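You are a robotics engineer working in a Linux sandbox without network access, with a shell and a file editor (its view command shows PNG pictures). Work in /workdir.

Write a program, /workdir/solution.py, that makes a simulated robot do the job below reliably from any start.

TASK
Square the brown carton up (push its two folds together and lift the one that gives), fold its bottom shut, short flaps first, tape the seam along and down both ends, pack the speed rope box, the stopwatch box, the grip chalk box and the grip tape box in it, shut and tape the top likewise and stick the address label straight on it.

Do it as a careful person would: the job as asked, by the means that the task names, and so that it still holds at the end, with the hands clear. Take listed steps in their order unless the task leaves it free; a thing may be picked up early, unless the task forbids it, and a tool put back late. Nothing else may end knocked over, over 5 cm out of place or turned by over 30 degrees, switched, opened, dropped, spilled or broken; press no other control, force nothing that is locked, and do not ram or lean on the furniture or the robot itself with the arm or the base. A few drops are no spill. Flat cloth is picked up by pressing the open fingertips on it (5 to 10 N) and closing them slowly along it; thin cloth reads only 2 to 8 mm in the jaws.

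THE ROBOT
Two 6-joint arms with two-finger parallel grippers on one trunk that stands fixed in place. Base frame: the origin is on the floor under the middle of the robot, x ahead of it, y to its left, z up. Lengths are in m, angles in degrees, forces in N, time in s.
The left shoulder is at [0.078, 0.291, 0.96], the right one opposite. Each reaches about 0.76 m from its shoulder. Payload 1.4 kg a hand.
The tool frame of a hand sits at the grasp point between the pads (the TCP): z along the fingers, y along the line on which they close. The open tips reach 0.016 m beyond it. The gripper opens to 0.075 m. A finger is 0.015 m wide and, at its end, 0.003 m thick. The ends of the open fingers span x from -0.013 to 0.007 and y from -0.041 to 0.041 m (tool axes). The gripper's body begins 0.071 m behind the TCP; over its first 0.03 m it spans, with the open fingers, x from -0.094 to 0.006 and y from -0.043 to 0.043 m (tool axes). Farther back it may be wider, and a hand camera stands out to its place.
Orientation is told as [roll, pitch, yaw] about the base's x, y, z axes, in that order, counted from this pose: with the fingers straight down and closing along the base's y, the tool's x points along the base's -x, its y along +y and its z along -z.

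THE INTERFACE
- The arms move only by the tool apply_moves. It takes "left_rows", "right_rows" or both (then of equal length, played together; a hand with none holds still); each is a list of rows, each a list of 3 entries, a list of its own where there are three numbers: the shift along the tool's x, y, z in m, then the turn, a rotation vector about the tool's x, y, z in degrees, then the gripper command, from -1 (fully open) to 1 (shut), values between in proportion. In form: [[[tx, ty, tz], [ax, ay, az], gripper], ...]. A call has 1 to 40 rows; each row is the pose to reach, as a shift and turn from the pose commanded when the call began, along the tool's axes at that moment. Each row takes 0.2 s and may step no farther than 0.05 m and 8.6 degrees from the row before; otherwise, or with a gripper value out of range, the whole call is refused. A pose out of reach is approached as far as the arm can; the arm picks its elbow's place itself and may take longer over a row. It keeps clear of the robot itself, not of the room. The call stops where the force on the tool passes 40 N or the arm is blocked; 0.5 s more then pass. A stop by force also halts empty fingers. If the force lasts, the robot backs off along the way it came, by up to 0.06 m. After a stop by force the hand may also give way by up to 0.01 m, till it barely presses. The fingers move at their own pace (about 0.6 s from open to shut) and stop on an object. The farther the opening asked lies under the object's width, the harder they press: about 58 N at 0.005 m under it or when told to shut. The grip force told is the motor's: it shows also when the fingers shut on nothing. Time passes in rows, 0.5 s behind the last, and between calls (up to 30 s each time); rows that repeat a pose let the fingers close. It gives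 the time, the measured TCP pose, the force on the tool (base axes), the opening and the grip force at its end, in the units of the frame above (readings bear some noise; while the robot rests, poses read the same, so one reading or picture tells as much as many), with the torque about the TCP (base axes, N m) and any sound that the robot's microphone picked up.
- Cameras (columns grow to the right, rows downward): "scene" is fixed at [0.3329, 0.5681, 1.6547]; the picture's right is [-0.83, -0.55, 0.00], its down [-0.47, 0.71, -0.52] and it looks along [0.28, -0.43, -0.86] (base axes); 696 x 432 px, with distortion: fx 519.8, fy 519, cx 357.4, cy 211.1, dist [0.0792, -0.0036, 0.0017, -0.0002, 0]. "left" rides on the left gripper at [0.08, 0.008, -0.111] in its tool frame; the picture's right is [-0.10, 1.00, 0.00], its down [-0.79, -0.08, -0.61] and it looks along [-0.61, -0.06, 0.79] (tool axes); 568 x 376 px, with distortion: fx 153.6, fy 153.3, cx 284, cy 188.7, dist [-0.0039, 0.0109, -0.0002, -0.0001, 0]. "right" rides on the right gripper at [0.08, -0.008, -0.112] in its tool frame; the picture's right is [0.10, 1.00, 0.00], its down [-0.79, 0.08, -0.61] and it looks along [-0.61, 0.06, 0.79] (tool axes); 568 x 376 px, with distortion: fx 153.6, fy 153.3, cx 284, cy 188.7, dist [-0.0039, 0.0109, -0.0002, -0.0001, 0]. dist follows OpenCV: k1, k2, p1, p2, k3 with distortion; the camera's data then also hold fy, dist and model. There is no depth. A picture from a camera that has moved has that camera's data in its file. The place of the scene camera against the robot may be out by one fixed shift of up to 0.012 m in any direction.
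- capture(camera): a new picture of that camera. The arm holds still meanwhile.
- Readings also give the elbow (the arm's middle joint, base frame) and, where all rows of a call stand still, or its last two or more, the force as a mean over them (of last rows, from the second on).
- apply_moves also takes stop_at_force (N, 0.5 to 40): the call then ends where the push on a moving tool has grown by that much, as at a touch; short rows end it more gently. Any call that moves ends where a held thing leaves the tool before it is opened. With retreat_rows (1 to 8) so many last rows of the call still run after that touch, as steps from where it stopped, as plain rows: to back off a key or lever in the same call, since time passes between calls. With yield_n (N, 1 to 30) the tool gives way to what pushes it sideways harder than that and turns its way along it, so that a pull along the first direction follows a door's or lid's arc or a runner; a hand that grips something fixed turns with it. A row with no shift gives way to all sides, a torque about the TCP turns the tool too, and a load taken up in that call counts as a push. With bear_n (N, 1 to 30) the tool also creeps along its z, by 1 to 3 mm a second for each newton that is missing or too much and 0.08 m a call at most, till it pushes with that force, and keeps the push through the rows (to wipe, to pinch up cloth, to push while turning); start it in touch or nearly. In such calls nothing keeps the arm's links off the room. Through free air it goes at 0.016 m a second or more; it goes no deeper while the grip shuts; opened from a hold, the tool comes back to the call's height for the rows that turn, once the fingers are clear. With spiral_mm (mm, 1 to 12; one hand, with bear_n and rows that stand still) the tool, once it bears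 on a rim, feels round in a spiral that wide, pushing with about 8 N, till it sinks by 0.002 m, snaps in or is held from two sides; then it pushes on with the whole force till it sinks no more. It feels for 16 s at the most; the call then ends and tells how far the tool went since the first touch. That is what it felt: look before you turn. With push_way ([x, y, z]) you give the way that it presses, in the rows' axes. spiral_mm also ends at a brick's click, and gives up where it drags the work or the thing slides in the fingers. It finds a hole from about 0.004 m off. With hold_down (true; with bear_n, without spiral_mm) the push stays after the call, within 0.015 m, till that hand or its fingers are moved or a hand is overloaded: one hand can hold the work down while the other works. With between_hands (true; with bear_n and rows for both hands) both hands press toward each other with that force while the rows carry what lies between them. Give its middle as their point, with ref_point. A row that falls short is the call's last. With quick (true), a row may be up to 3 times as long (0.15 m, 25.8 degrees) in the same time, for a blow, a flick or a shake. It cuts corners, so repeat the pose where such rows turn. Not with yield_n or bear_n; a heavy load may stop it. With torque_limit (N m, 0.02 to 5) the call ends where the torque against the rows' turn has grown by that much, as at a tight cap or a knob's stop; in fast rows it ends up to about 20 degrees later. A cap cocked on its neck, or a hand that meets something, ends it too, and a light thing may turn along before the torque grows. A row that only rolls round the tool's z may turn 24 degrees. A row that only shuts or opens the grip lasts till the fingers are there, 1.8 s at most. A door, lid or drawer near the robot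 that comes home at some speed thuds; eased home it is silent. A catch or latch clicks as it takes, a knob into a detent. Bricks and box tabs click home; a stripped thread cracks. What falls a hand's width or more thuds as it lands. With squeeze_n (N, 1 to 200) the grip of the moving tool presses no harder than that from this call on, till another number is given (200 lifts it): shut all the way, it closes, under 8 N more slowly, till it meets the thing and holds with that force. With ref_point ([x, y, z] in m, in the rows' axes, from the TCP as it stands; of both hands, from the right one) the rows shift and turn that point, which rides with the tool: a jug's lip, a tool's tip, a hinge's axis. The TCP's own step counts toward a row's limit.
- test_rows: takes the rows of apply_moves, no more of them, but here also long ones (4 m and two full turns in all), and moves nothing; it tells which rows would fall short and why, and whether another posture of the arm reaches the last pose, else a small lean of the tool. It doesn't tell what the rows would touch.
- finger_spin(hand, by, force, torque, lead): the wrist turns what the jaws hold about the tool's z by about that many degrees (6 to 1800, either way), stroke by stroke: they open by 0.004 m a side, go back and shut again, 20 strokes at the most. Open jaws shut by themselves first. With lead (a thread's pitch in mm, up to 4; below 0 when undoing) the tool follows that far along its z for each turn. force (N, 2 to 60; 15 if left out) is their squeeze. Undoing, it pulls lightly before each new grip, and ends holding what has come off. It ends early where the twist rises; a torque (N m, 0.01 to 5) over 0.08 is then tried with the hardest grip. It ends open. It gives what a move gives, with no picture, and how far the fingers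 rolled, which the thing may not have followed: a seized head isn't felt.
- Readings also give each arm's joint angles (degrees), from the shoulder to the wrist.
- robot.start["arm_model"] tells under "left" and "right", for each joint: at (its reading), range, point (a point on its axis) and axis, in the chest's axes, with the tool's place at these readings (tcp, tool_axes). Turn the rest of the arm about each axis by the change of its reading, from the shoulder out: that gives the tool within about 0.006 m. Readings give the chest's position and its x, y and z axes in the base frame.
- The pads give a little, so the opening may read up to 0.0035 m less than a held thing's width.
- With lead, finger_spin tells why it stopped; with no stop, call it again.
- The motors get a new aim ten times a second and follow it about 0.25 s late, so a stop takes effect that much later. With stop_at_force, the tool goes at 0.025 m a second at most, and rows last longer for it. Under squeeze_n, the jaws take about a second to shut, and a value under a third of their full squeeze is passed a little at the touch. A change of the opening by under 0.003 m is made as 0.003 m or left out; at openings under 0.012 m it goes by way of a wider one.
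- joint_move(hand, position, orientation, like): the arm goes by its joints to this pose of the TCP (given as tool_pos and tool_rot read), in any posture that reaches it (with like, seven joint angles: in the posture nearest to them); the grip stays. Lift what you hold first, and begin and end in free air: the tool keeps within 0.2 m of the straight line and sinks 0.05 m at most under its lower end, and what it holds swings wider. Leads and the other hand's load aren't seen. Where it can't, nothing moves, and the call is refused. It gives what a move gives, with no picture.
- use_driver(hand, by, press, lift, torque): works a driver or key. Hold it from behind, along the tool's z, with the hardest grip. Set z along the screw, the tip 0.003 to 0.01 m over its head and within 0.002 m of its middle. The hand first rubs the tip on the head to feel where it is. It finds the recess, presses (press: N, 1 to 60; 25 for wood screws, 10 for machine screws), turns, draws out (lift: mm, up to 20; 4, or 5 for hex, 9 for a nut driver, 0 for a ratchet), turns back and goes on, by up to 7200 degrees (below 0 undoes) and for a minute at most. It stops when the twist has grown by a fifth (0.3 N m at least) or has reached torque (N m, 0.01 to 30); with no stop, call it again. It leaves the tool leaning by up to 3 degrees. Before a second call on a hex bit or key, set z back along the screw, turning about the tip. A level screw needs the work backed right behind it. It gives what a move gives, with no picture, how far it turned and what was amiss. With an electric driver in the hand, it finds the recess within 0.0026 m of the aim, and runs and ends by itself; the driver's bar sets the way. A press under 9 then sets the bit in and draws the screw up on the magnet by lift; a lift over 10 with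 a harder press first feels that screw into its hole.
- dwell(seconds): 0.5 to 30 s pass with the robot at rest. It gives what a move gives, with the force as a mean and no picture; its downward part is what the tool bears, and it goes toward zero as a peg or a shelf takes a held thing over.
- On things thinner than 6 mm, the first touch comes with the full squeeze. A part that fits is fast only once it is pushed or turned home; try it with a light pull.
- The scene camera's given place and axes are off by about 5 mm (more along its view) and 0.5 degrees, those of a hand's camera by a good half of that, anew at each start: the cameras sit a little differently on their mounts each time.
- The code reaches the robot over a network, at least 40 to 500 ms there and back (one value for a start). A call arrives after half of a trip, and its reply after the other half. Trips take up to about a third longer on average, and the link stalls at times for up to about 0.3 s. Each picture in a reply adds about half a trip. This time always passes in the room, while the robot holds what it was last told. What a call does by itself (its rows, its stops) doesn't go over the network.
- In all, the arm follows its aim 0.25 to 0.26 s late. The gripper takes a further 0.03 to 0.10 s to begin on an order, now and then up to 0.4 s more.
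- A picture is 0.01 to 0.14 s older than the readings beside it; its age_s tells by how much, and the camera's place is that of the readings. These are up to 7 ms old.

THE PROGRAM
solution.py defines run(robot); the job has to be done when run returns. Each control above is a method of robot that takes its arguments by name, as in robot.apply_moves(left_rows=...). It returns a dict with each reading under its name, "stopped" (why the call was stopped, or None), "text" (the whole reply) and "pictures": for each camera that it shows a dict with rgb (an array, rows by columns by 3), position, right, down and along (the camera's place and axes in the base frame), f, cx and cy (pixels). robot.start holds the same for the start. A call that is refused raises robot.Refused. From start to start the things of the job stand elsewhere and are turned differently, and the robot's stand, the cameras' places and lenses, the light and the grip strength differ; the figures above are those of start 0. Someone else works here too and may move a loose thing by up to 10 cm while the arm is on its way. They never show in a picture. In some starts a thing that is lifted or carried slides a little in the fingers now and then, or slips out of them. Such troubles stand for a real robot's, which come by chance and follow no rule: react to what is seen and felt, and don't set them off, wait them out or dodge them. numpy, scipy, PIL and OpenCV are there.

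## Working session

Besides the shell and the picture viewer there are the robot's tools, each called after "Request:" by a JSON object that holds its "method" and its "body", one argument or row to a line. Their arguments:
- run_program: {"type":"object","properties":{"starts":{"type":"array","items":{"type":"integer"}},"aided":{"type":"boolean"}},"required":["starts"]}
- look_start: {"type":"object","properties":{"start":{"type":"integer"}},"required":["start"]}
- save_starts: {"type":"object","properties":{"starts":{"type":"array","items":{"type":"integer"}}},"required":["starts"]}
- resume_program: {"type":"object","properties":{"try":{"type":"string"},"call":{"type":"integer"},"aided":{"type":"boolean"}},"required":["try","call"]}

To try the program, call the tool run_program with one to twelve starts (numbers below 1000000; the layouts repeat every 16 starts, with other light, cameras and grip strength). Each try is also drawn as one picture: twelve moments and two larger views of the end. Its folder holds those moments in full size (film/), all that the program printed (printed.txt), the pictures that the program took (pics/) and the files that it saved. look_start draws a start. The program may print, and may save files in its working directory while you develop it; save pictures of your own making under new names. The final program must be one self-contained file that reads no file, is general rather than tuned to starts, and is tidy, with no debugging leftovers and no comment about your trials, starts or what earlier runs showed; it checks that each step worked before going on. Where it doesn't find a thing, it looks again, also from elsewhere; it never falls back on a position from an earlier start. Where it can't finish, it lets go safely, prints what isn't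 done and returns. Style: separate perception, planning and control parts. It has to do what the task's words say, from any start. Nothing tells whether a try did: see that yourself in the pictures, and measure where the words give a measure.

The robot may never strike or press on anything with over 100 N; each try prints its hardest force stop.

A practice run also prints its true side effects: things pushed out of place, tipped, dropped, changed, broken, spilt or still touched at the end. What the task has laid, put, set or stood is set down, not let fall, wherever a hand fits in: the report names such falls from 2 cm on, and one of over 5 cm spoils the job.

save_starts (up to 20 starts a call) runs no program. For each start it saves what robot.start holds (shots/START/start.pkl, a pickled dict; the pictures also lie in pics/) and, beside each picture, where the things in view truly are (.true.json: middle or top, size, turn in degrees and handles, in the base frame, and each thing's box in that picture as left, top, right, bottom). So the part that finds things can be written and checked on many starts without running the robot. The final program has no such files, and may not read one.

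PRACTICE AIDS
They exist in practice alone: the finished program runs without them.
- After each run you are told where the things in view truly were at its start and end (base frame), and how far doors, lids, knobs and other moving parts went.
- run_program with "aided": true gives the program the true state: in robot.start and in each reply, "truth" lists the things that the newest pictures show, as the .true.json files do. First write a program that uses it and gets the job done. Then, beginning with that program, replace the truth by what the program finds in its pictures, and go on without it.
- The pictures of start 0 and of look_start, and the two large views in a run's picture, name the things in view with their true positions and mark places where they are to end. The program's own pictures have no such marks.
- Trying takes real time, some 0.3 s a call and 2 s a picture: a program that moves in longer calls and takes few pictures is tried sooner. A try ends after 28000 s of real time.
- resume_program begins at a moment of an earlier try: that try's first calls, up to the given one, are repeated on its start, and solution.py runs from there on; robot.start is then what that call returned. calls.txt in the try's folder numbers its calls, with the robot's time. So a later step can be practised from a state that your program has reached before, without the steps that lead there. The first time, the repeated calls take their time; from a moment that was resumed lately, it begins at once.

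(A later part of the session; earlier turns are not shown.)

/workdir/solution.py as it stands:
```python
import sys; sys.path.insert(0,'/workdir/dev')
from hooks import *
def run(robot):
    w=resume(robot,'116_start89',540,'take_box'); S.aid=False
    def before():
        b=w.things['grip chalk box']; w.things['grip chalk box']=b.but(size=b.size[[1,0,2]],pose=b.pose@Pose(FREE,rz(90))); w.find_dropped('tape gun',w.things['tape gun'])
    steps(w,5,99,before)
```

```bash
cd /workdir/dev; cat src/10_calibration.py; cat build.py
```

```text
# =====================================================================================
# Perception: calibration of the arms from what their cameras see
# =====================================================================================

def gripper_mask(view, arm, opening):
    """True on the pixels of a hand camera that the hand itself covers."""
    camera = copy.copy(view)
    camera.pose = arm.mount
    mask = np.zeros(view.rgb.shape[:2], np.uint8)
    solids = [[(x, y, z) for x in (-0.09, -0.002) for y in (-0.05, 0.05) for z in (-0.072, -0.1)],
              [(x, y, z) for x in (-0.075, -0.012) for y in (-0.032, 0.032) for z in (-0.09, -0.16)]]
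    for s in (-1, 1):
        inner = s * opening / 2
        solids.append([(x, inner + s * y, 0.017) for x in (-0.008, 0.008) for y in (0, 0.004)]
                      + [(x, inner + s * y, -0.072) for x in (-0.07, 0.002) for y in (0, 0.028)])
    for solid in solids:
        pixels = camera.project(np.vstack([np.linspace(*ends, 8) for ends in itertools.combinations(solid, 2)]))
        cv2.fillConvexPoly(mask, cv2.convexHull(np.round(pixels[pixels[:, 0] > -5000]).astype(np.int32)), 1)
    return cv2.dilate(mask, np.ones((5, 5), np.uint8)) > 0


def find_features(view):
    """Bearings and descriptors of a picture's SIFT features."""
    gray = cv2.cvtColor(view.rgb, cv2.COLOR_RGB2GRAY)
    sift = cv2.SIFT_create(1200, 4, 0.015, 10, 1.2, True)
    points, descriptors = sift.detectAndCompute(gray, (~view.hidden).astype(np.uint8))
    if len(points) < 10:
        return np.zeros((0, 3)), np.zeros((0, 128), np.float32)
    return view.bearings([k.pt for k in points]), np.sqrt(descriptors / descriptors.sum(1, keepdims=True))


def match_features(views, most=60):
    """Rows of (view, view, bearing, bearing) for the features that two pictures share."""
    features = [find_features(view) for view in views]
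    rng = np.random.default_rng(0)
    rows = []
    for i, (rays_i, descriptors_i) in enumerate(features):
        for j, (rays_j, descriptors_j) in enumerate(features[:i]):
            if min(len(rays_i), len(rays_j)) == 0 or views[i].pose.gap(views[j].pose)[0] < 0.03:
                continue
            likeness = descriptors_i @ descriptors_j.T
            a, b = np.arange(len(rays_i)), likeness.argmax(1)
            mutual = likeness.argmax(0)[b] == a
            best = likeness[a, b]
            likeness[a, b] = 0
            a = a[mutual & (1 - best < 0.55 * (1 - likeness.max(1)))]
            if len(a) >= 8:
                rows += [(i, j, *rays_i[k], *rays_j[b[k]]) for k in rng.permutation(a)[:most]]
    return np.array(rows).reshape(-1, 8)


class Calibration:
    """The joint offsets, arm bases and camera mounts under which the pictures agree with each other and the things' shapes."""

    ARM_SPREAD = [0.7, 0.8, 0.8, 2.0, 2.5, 2.5] + [0.002] * 3 + [0.25] * 3 + [0.002, 0.002, 0.004, 0.4, 0.5]
    VIEW_SPREAD = [0.0006] * 3 + [0.12] * 3
    THING_SPREAD = (0.03, 0.03, 6.0)

    def __init__(self, arms, views):
        self.arms, self.views, self.matches = arms, views, match_features(views)
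        self.own = len(self.ARM_SPREAD)
        self.spread = np.r_[self.ARM_SPREAD * 2, self.VIEW_SPREAD * len(views)]
        self.x = np.zeros(len(self.spread))
        self.advance(0)
        for scale in np.r_[np.geomspace(0.06, 0.003, 12), [0.003] * 3]:
            normal, gradient = self.feature_equations(self.camera_motions(), scale)
            self.advance(np.linalg.solve(normal, gradient))

    def unknowns(self, k):
        first = self.own * HANDS.index(self.views[k].name)
        return np.r_[first:first + self.own, 2 * self.own + 6 * k + np.arange(6)]

    def camera(self, k, own):
        """The pose of a view's camera, its mount and its arm's base, under these values of its unknowns."""
        view = self.views[k]
        arm = self.arms[view.name]
        mount = Pose(arm.nominal_mount.p + own[6:9], rotation(own[9:12]) @ arm.nominal_mount.R)
        base = arm.nominal_base @ Pose(own[12:15], rotation((own[15], own[16], 0)))
        pose = arm.chain(view.angles + own[:6], base)[1] @ mount
        return Pose(pose.p + own[-6:-3], rotation(own[-3:]) @ pose.R), mount, base

    def advance(self, step):
        self.x += step
        for k, view in enumerate(self.views):
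            arm, own = self.arms[view.name], (self.x * self.spread)[self.unknowns(k)]
            view.pose, arm.mount, arm.base = self.camera(k, own)
            arm.offsets = own[:6]

    def camera_motions(self):
        """How each camera shifts and turns with each unknown."""
        motions = np.zeros((len(self.views), 6, len(self.x)))
        for k in range(len(self.views)):
            unknowns = self.unknowns(k)
            own, here = (self.x * self.spread)[unknowns], self.camera(k, (self.x * self.spread)[unknowns])[0]
            for n, step in zip(unknowns, np.diag(0.01 * self.spread[unknowns])):
                moved = self.camera(k, own + step)[0]
                motions[k, :, n] = 100 * np.r_[moved.p - here.p, cv2.Rodrigues(moved.R @ here.R.T)[0][:, 0]]
        return motions

    def feature_equations(self, motions, scale):
        """Normal equations that make the rays of matched features meet and keep the unknowns small."""
        first, second = self.matches[:, :2].astype(int).T
        p, R = np.array([view.pose.p for view in self.views]), np.array([view.pose.R for view in self.views])
        a = np.einsum("nij,nj->ni", R[first], self.matches[:, 2:5])
        b = np.einsum("nij,nj->ni", R[second], self.matches[:, 5:8])
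        base = p[second] - p[first]
        normal, at_a, at_b = np.cross(a, b), np.cross(b, base), np.cross(base, a)
        size = np.sqrt((at_a ** 2).sum(1) + (at_b ** 2).sum(1))
        error = (normal * base).sum(1) / size
        along = normal - base * ((normal * base).sum(1) / (base ** 2).sum(1))[:, None]
        J = np.zeros((len(error), len(self.views), 6))
        J[np.arange(len(error)), first] = np.hstack([-along, np.cross(a, at_a)]) / size[:, None]
        J[np.arange(len(error)), second] = np.hstack([along, np.cross(b, at_b)]) / size[:, None]
        J = J.reshape(len(error), -1) @ motions.reshape(-1, len(self.x))
        weight = 1 / (1 + (error / scale) ** 2) ** 2 / (2 * scale) ** 2
        return J.T @ (J * weight[:, None]) + np.eye(len(self.x)), -J.T @ (weight * error) - self.x

    def refine(self, things, reach, blur):
        """Adjusts the arms and the things together, by the things' edges. Returns the things."""
        motions, size = self.camera_motions(), len(self.x)
        rows, edges = [], []
        for n, thing in enumerate(things):
            blocks, others = thing.blocks(), [b for other in things if other is not thing for b in other.blocks()]
            shifts = [(all_lines(thing.varied(*step).blocks()) - all_lines(blocks)) * 100
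                      for step in np.diag(self.THING_SPREAD) / 100]
            for view, motion in zip(self.views, motions):
                e = Edges(view, blocks, others, reach)
                J = np.zeros((len(e.line), size + 3 * len(things)))
                J[:, :size] = -np.hstack([e.gradient, np.cross(e.points - view.pose.p, e.gradient)]) @ motion
                J[:, size + 3 * n:size + 3 * n + 3] = np.stack([(e.gradient * e.on(shift)).sum(1) for shift in shifts], 1)
                rows.append(J), edges.append(e)
        J, offsets, weights = np.vstack(rows), np.vstack([e.offsets for e in edges]), np.vstack([e.weights for e in edges])
        normal, gradient, step = np.eye(J.shape[1]), np.zeros(J.shape[1]), np.zeros(J.shape[1])
        normal[:size, :size], gradient[:size] = self.feature_equations(motions, 0.002 * blur + 0.001)
        for width in np.geomspace(blur, max(0.8, blur / 3), 8):
            matched, drawn = match_edges(J @ step, offsets, weights, width)
            weight = matched / (matched + 0.15) / width ** 2 / 3
            step = np.linalg.solve(normal + J.T @ (J * weight[:, None]), gradient + J.T @ (weight * drawn))
        self.advance(step[:size])
        self.support = np.minimum(matched, 1).mean()
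        return [thing.varied(*change) for thing, change in zip(things, step[size:].reshape(-1, 3) * self.THING_SPREAD)]


def take_stock(arms, views):
    """Calibrates the arms on views of the whole table and returns the things in them by name; None for those not found."""
    calibration, things = Calibration(arms, views), {}

    def add(name, *guess, **settings):
        things[name] = find(guess[0], views, *guess[1:], [t for t in things.values() if t and type(t) is not Mat], **settings)

    def refine(*stages):
        names = [name for name, thing in things.items() if thing]
        for reach, blur in stages:
            things.update(zip(names, calibration.refine([things[name] for name in names], reach, blur)))

    add("carton", Carton.lying(0.45, -0.08, -90, 3.4), (0.2, 0.25), np.arange(-96, 97, 6), each=2)
    add("mat", Mat(Pose((0.45, -0.1, MAT - 0.001))), (0.16, 0.2), np.arange(-8, 9, 4), each=1)
    add("tape gun", Gun(Pose((0.5, -0.42, Gun.HEIGHT))), (0.22, 0.25), np.arange(0, 360, 6), each=2)
    if all(things.values()):
        refine((0.025, 7), (0.015, 3), (0.008, 1.5))
        middle = things["mat"].pose.p
        add("label feeder", Feeder(Pose((middle[0] + 0.26, -0.3, TABLE + Feeder.SIZE[2] / 2))), (0.15, 0.25),
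            np.arange(-48, 49, 6))
        for name, (_, size) in Box.KINDS.items():
            add(name, Box(name, Pose((middle[0] + 0.1, 0.05, TABLE + size[2] / 2))), (0.23, 0.48), np.arange(0, 180, 6))
        refine((0.015, 3), (0.008, 1.5), (0.006, 1))
        masked = [view.behind(hulls(filter(None, things.values()))) for view in views]
        placard = next(search(Placard(Pose((middle[0] + 0.28, 0.08, TABLE))), masked, (0.15, 0.3), np.arange(-20, 21, 4)))[0]
        if placard.filled > 0.25:
            things["placard"] = placard
    return things
import glob,re,ast,collections,sys
s='\n\n\n'.join(open(f).read().strip('\n') for f in sorted(glob.glob('/workdir/dev/src/*.py')))+'\n'
open(sys.argv[1] if len(sys.argv)>1 else '/tmp/final.py','w').write(s)
t=ast.parse(s); names=collections.Counter(re.findall(r'[A-Za-z_]\w*',re.sub(r'""".*?"""','',s,flags=re.S)))
defs=set()
for n in ast.walk(t):
    if isinstance(n,(ast.FunctionDef,ast.ClassDef)): defs.add(n.name)
    if isinstance(n,(ast.Name,ast.Attribute)) and isinstance(n.ctx,ast.Store): defs.add(n.id if isinstance(n,ast.Name) else n.attr)
    if isinstance(n,ast.arg): defs.add(n.arg)
    if isinstance(n,ast.alias): defs.add((n.asname or n.name).split('.')[0])
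print('unused',sorted(d for d in defs if names[d]<2))
L=s.split('\n'); print(len(L),{k:sum(len(l)>k for l in L) for k in (100,120,130,140,150)})
for n in ast.walk(t):
    if isinstance(n,ast.FunctionDef):
        used=collections.Counter(x.id for x in ast.walk(n) if isinstance(x,ast.Name) and isinstance(x.ctx,ast.Load))
        st={x.id for x in ast.walk(n) if isinstance(x,ast.Name) and isinstance(x.ctx,ast.Store)}|{a.arg for a in n.args.args}
        u=[x for x in st if not used[x] and x not in('_','self','cls')]
        if u: print(n.name,u)
```

```bash
cd /workdir/dev; sed -n 1,326p src/20_gestures.py
```

```text
# =====================================================================================
# Planning: how the hands stand to the things
# =====================================================================================

class Way:
    """A waypoint: the tool's pose, the jaws' opening, and the force to exert at a point given in the tool's frame.

    What is left out stays as it was. A loose pose may lean as far as it takes to be within reach."""

    def __init__(self, pose=None, jaws=None, push=None, at=TIP, loose=False):
        self.pose, self.jaws, self.push, self.at, self.loose = pose, jaws, push, at, loose

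    def __add__(self, shift):
        """The same waypoint somewhere else, in free air."""
        return Way(self.pose + shift, self.jaws, FREE, loose=True)

    def pushing(self, force):
        return Way(self.pose, self.jaws, force, self.at, self.loose)

    def pose_for(self, arm):
        return arm.eased(self.pose) if self.loose else self.pose


def shifted(moment, shift):
    """A moment gives the waypoints of one hand or both by name."""
    return {hand: way + shift for hand, way in moment.items()}


def at_tip(point, R):
    return Pose(point - R @ TIP, R)


def pinch(carton, wall, toward, angle=0.0, offset=0.04, lean=45.0):
    """The jaws across a flap, with the hand leaning along its edge to the side that `toward` points to."""
    flap = carton.hinge(wall) @ Pose(FREE, rx(-angle))
    s = np.sign(flap.R[:, 0] @ toward)
    return flap @ Pose((s * offset, 0, 0.055), axes((-s * sind(lean), 0, -cosd(lean)), s * X))


def side_pinch(carton, hand, wall, angle=0.0):
    """A long flap held by the hand from its own side."""
    return pinch(carton, wall, SIDE[hand] * carton.pose.R[:, 0], angle)


def end_pinch(carton, wall, angle):
    """A long flap held at its near end, so that the hand can turn it shut."""
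    return pinch(carton, wall, -carton.pose.R[:, 0], angle, 0.083, 68)


def off_the_end(carton, pose):
    """The shift that takes the fingertips at this pose out beyond the near end of the long flaps."""
    return -(carton.pose.local(pose.at(TIP))[0] + 0.11) * carton.pose.R[:, 0]


def towing_pinch(carton, side=-1):
    return pinch(carton, 2, side * carton.pose.R[:, 1], 0, 0, 20)


def packing_pinch(carton):
    """The left hand holds the near short flap, against the shove."""
    return pinch(carton, 2, carton.pose.R[:, 1], 0, 0.055, 55)


# A hold gives the hands' waypoints on a carton.
TOWING_HOLDS = [lambda carton: {"right": Way(towing_pinch(carton), SHUT)},
                lambda carton: {"right": Way(towing_pinch(carton, 1), SHUT)},
                lambda carton: {"left": Way(packing_pinch(carton), SHUT)}]


class FlapPush:
    """A closed fingertip that shuts a flap (sign 1) or spreads it (-1).

    attitude(angle) is its rotation in the carton's frame, spot(angle) its place along the hinge and out from it."""

    def __init__(self, carton, wall, sign, attitude, spot=lambda angle: (0, 0.053)):
        self.carton, self.hinge, self.sign, self.attitude, self.spot = carton, carton.hinge(wall), sign, attitude, spot

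    def normal(self, angle):
        return self.sign * self.hinge.R @ vec(0, cosd(angle), -sind(angle))

    def stand_off(self, angle, R):
        normal = self.normal(angle)
        return (0.001 + abs(normal @ R) @ (0.0075, 0.003, 0)) * normal

    def way(self, angle, moment=0.0, gap=0.0, beyond=0.0):
        R, normal, (along, radius) = self.carton.pose.R @ self.attitude(angle), self.normal(angle), self.spot(angle)
        point = self.hinge.at(along, (radius + beyond) * sind(angle), (radius + beyond) * cosd(angle))
        return Way(at_tip(point - self.stand_off(angle, R) - gap * normal, R), SHUT, moment / radius * normal, loose=True)

    def angle(self, pose, about):
        """The flap's angle that follows from the hand's pose."""
        _, inward, up = self.hinge.local(pose.at(TIP) + self.stand_off(about, pose.R))
        return atand(inward, up)


def short_flap_spot(angle, aside=0.0):
    return -aside, np.interp(angle, (20, 110), (0.062, 0.05))


def short_flap_push(carton, hand, aside=0.0):
    inward = -SIDE[hand] * X

    def attitude(angle):
        lean = np.interp(angle, (0, 90, 130, 150), (52, 45, 33, 20))
        return axes(sind(lean) * inward - cosd(lean) * Z, -Z - inward)

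    return FlapPush(carton, 1 - SIDE[hand], 1, attitude, functools.partial(short_flap_spot, aside=aside))


def top_short_flap_pushes(carton):
    def from_the_side(angle):
        return ry(10) @ from_rpy(0, np.interp(angle, (0, 90, 128), (-36, -22, -15)), 90)

    return {"left": short_flap_push(carton, "left"), "right": FlapPush(carton, 0, 1, from_the_side, short_flap_spot)}


def long_flap_pushes(carton):
    def scooping(angle):
        dip = np.interp(angle, (-70, 0), (38, 50))
        return axes((-0.2, cosd(dip), -sind(dip)), -Z)

    return {"left": FlapPush(carton, 1, 1, lambda angle: axes((0.707, -0.55, -0.707), -Z), lambda angle: (0.022, 0.054)),
            "right": FlapPush(carton, 3, 1, scooping, lambda angle: (0.022, 0.054))}


def covering_push(carton):
    """The right fingertip on the long flap that the left hand has turned."""
    return FlapPush(carton, 1, 1, lambda angle: rz(90) @ from_rpy(0, -25, 0), lambda angle: (-0.015, 0.056))


def spreading_pushes(carton):
    return {hand: FlapPush(carton, 2 + SIDE[hand], -1,
                           lambda angle, s=SIDE[hand]: from_rpy(s * np.interp(-angle, (0, 60, 90, 125), (6, 0, 0, 15)), -15, 0))
            for hand in HANDS}


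def flaps_pushed(pushes, *arguments, **settings):
    return {hand: push.way(*arguments, **settings) for hand, push in pushes.items()}


def presser(carton):
    """The open fingertips on both short flaps."""
    return Way(carton.pose @ at_tip(vec(0, -0.018, 0.046), rz(90) @ from_rpy(0, -25, 0)), WIDE)


def astride(carton, angle, aside=False, force=0.0):
    """The open fingertips on both long flaps, near the end at which the tape is cut; set aside, they push the left flap."""
    span = 2 * (0.076 - 0.052 * sind(angle) + 0.002 * cosd(angle))
    point = vec(-0.06, aside * max(0, span - WIDE) / 2, 0.053 + 0.052 * cosd(angle))
    pose = at_tip(point, axes((sind(40), 0, -cosd(40)), -Z))
    return Way(carton.pose @ pose, min(span, WIDE), -force * carton.pose.R @ vec(0, cosd(angle), sind(angle)),
               pose.local(point + aside * min(span, WIDE) / 2 * Y))


def holding_down(carton):
    """The force of the hand astride the seam, a little along its fingers to spare the wrist."""
    return carton.pose.R @ vec(2.7, 0, -16)


def steadying(carton):
    """A closed fingertip beside the tape, clear of the gun's way."""
    return Way(carton.pose @ at_tip(vec(-0.04, 0.052, 0.05), axes((0.433, -0.75, -0.5), -Z) @ rz(270)), SHUT, -12 * Z)


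def by_the_sides(carton, point, pitch, roll, force, gap, turn=0):
    """Both closed fingertips on the long walls, level with this point; turned by 90, on the end walls."""
    R, reach = rz(carton.heading + turn), (carton.LENGTH if turn else carton.WIDTH) / 2 + 0.004 + gap
    return {hand: Way(at_tip(point - s * reach * R[:, 1], R @ from_rpy(roll * s, pitch, 0)), SHUT, s * force * R[:, 1])
            for hand, s in SIDE.items()}


def side_hold(carton, share=0.0, gap=0.015, turn=0, pitch=-45):
    """The hold by which the shut carton is slid, with a share of its force."""
    return by_the_sides(carton, carton.pose.p, pitch, 34, 6 * share, gap + 0.002, turn)


SLIDING_HOLDS = [functools.partial(side_hold, turn=turn, pitch=pitch) for pitch in (-45, -57) for turn in (0, 90, -90)]


def fingertip_on(hand, point, push=FREE):
    return Way(at_tip(point, from_rpy(30 * SIDE[hand], -15, 0)), SHUT, push, loose=True)


class Squaring:
    """The left fingertip stops the left fold on the mat; the right hand pushes the other fold toward it and up.

    The flat carton gives only to a push at the height of its hinge, which is where the edge of one finger stands while the other
    rests on the mat. Once it is a little open, the fold is taken between the open fingertips."""

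    FLAT = 2.0

    def __init__(self, carton):
        self.floor = Pose((*carton.hinge(3).at(0, 0, -carton.HINGE[3])[:2], MAT), rz(carton.pose.yaw))
        self.facing, self.along = self.floor.R @ rz(90), self.floor.R[:, 0]
        self.flat = carton.shear < 15
        self.start = self.FLAT if self.flat else carton.shear

    def stop(self, gap=0.0, push=FREE):
        return Way(at_tip(self.floor.at(-0.104 - gap, 0, 0), self.facing @ from_rpy(-43, 0, 0)), SHUT, push, loose=True)

    def diagonal(self, shear):
        return self.floor.R @ unit(vec(0.2 + 0.15 * cosd(shear), 0, 0.15 * sind(shear)))

    def fold(self, shear, push=FREE, gap=0.0):
        if self.flat:
            jaws, roll, on_wall, at = 0.008, 40, vec(0.15 + gap, 0, 0), TIP + 0.007 * Y
        else:
            jaws, roll, at = 0.03, np.interp(shear, (90, 135), (36, 24)), TIP - 0.015 * Y
            on_wall = vec(0.137 + gap, 0, -np.interp(shear, (20, 50), (0.009, 0.004)) - gap * sind(shear))
        R = self.facing @ from_rpy(roll, -10 * (not self.flat), 0)
        return Way(Pose(self.floor.at(vec(0.1, 0, 0.0037) + ry(-shear) @ on_wall) - R @ at, R), jaws, push, at, loose=True)

    def raising(self, shear, force=4.0):
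        """It takes a great force to break the flat carton open, and little afterward."""
        breaking = np.interp(shear, (17, 26, 40, 80), (force, min(force, 12), 8, 4))
        force = breaking if self.flat else min(4, 1.5 + (shear - self.start) / 12)
        return {"left": self.stop(0, 0.85 * force * (self.diagonal(shear) @ self.along) * self.along - 8 * Z),
                "right": self.fold(shear, -force * self.diagonal(shear) - np.interp(shear, (self.FLAT, 6), (4, 0)) * Z)}

    def overbending(self, shear):
        """Pressed from above, the tube stays in place by itself."""
        return self.fold(shear, -1.2 * self.along - 5 * Z)

    def around(self, pressed=False):
        """Both hands a little way off the folds."""
        return {"left": self.stop(0.007, -8 * Z * pressed),
                "right": self.fold(self.start, -3 * Z * (pressed and self.flat), 0.012)}


class Erecting:
    """The right hand wedges the lying tube's upper flap in its jaws, carries it tilted and stands it up over its far edge."""

    EDGE, DEPTH, SLOPE = vec(0, -0.077, -0.123), 0.031, 45
    STAGES = ((12, 0.1, 0), (22, 0.3, 0), (33, 0.7, 0.005), (33, 1, 0.005),
              (38, 1, 0), (50, 1, 0), (65, 1, 0), (80, 1, 0), (89, 1, 0))

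    def __init__(self, lying, standing):
        self.lying = lying
        self.feet = [Pose((*pose.at(self.EDGE)[:2], MAT), rz(pose.yaw)) for pose in (lying.pose, standing.pose)]

    def tilted(self, tilt, share, lift):
        foot = self.feet[0].blend(self.feet[1], share)
        R = foot.R @ rx(90 - tilt)
        return self.lying.but(pose=Pose(foot.p + lift * Z - R @ self.EDGE, R))

    def wedging(self, carton, tilt, opening=None):
        """The hand, no flatter than it can be, with the flap's edge on its lower finger."""
        angle = max(0, self.SLOPE - tilt)
        opening = opening or self.DEPTH * sind(angle) / cosd(angle)
        edge = carton.hinge(1) @ Pose(carton.FLAP * Z)
        return edge @ Pose(FREE, rx(angle)) @ (edge.inverse() @ side_pinch(carton, "right", 1) - opening / 2 * Y)

    def approach(self):
        out = self.lying.pose.R[:, 2]
        return [Way(self.wedging(self.lying, 0, opening) + far * out, opening)
                for opening, far in ((0.06, 0.04), (0.06, -0.002), (0.038, -0.004))]

    def ways(self):
        return [Way(self.wedging(self.tilted(*stage), stage[0]), SHUT, -np.interp(stage[0], (33, 50), (0, 2)) * Z)
                for stage in self.STAGES]


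class Tumble:
    """A quarter turn of the carton away from the robot, held between the fingertips at its centre of mass."""

    CENTRE = vec(0, 0, -0.012)

    def __init__(self, carton, place):
        self.carton = carton
        self.start, self.place = [Pose(there.pose.at(self.CENTRE), rz(there.heading)) for there in (carton, place)]

    def turned(self, angle, lift=0.0):
        base = self.start.blend(self.place, min(1, angle / 40))
        R = base.R @ ry(angle) @ self.start.R.T @ self.carton.pose.R
        height = -((self.carton.pose.local(self.carton.corners()) - self.CENTRE) @ R[2]).min()
        return self.carton.but(pose=Pose(vec(*base.p[:2], MAT + height + lift) - R @ self.CENTRE, R))

    def hold(self, angle, lift=0.0, share=1.0, gap=0.0):
        carton = self.turned(angle, lift)
        return by_the_sides(carton, carton.pose.at(self.CENTRE), min(angle, 85) - 70, 40, 9 * share, gap)


class Taping:
    """The gun's way down the far end wall, along the seam and down the near one: rows of the roller's place along the
    seam and above the top, the gun's tilt, and the force along the seam and upward."""

    APPROACH = [(-0.14, 0.03, 70, 0, 0), (-0.135, -0.032, 85, 0, 0)]
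    FIRST_WALL = [(-0.115, -0.032, 85, 5, 0), (-0.115, -0.005, 85, 5, 0), (-0.115, 0, 85, 1, 0), (-0.112, 0.024, 82, 0, 0)]
    FIRST_HALF = [(-0.09, 0.022, 80, 0, 0), (-0.09, 0.012, 80, 0, -5), (-0.04, 0.012, 80, 1, -5), (0, 0.012, 80, 1, -5)]
    SECOND_HALF = [(0.05, 0.012, 60, 1, -5), (0.09, 0.012, 45, 1, -5), (0.097, 0.012, 42, 0, -1), (0.125, 0.02, 38, 0, 0)]
    LAST_WALL = [(0.125, -0.008, 36, 0, 0), (0.124, -0.022, 34, 0, 0), (0.115, -0.022, 34, -3.5, 0), (0.115, -0.043, 34, -3.5, 0)]
    CUT = [(0.115, -0.043, 42, -3, 0), (0.115, -0.043, 48, -3, 0), (0.117, -0.043, 55, -3, 0), (0.12, -0.043, 62, -3, 0)]

    def __init__(self, carton, grasp):
        self.top, self.grasp = carton.pose @ Pose(0.05 * Z, rz(180)), grasp

    def way(self, x, z, tilt, along, up):
        R = self.top.R @ np.column_stack([(-cosd(tilt), 0, -sind(tilt)), (-sind(tilt), 0, cosd(tilt)), Y])
        gun = Pose(self.top.at(x, 0, z) - R @ Gun.ROLLER, R)
        return Way(gun @ self.grasp, SHUT, self.top.R @ vec(along, 0, up), self.grasp.local(Gun.ROLLER))

    @staticmethod
    def leaving(tilt):
        return [(0.14, -0.043, tilt, 0, 0), (0.15, 0.03, 62, 0, 0)]

    def moments(self, rows, holder):
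        """The gun's waypoints while the left hand holds the carton down against its pull."""
        return [{"right": self.way(*row), "left": holder.pushing(holder.push - 0.5 * row[3] * self.top.R[:, 0])} for row in rows]


# Where the tool stands in the frame of what it holds.
GUN_CARRYING_GRASP = Pose((-0.058, -0.0177, -0.005), from_rpy(0, -30, 0))
GUN_TAPING_GRASP = Pose((-0.062, -0.0177, -0.005), from_rpy(0, 20, 180))


def gun_grasp(arm, gun):
    """The usual grasp for carrying the gun, unless it lies so askew that only another one is within reach."""
    upright = [gun.pose @ Pose((-0.062, -0.0177, 0), from_rpy(0, 0, flip)) for flip in (0, 180)]
    grasps = [GUN_CARRYING_GRASP] + [gun.pose.inverse() @ arm.eased(pose) for pose in upright]
    return max(grasps, key=lambda grasp: min(-1, arm.reaches(gun.pose @ grasp)))


def box_grasp(box, offset, depth, lean):
    return at_tip(vec(offset, 0, box.size[2] / 2 - depth), from_rpy(0, lean, 0))
```

```bash
cd /workdir/dev; export OMP_NUM_THREADS=1 OPENBLAS_NUM_THREADS=1; (python mock.py '[0,9,12]' > /tmp/m1.txt 2>&1 &) ; python mock.py '[1,5,14]' > /tmp/m2.txt 2>&1; sleep 20; cat /tmp/m1.txt /tmp/m2.txt | cut -c1-200 | tail -30; python wrap.py | tail -3; python build.py /workdir/solution.py; cp /workdir/solution.py /tmp/solution_118.py; head -20 /workdir/solution.py
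```

```text
== 0 ok calls 525 rows 5866 pics 114 20s
   F:rope(0.68,0.25) F:chal(0.76,0.11) D:chal(0.76,0.11) F:chal(0.71,0.20)
   
== 9 ok calls 546 rows 5926 pics 118 76s
   Fpre:chal(0.47,0.18) Fpre:tape(0.59,0.13) Fpre:stop(0.31,0.20) bring/top_ (0.49,-0.07,-36) 0.5
   
== 1 ok calls 539 rows 5952 pics 116 35s
   Fpre:tape(0.63,-0.08) Fpre:tape(0.56,0.08) gun_s/<lam tape(0.46,-0.46,46) 0.6
   
== 5 ok calls 527 rows 5788 pics 114 49s
   Fpre:chal(0.52,0.19) bring/squa (0.42,-0.08,-96) 0.7 bring/top_ (0.47,-0.07,-41) 0.5
   play:720 apart -14
== 14 ok calls 565 rows 6247 pics 126 37s
   Fpre:rope(0.46,0.23) F:chal(0.62,0.14) F:tape(0.75,0.13) D:tape(0.75,0.13) F:tape(0.65,0.16) F:stop(0.71,0.25) D:stop(0.71,0.25) F:stop(0.63,0.20)
   
unused ['__matmul__', '__sub__', 'run']
3553 {100: 441, 120: 98, 130: 0, 140: 0, 150: 0}
act ['seen']
import contextlib
import copy
import functools
import itertools
import math
import re

import cv2
import numpy as np
from scipy.linalg import block_diag
from scipy.spatial.transform import Rotation

# =====================================================================================
# Geometry: rotations, the arms' kinematics, cameras
# =====================================================================================

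HANDS = ("left", "right")
OTHER, SIDE = {"left": "right", "right": "left"}, {"left": -1, "right": 1}
X, Y, Z = np.eye(3)
FREE = np.zeros(3)
```

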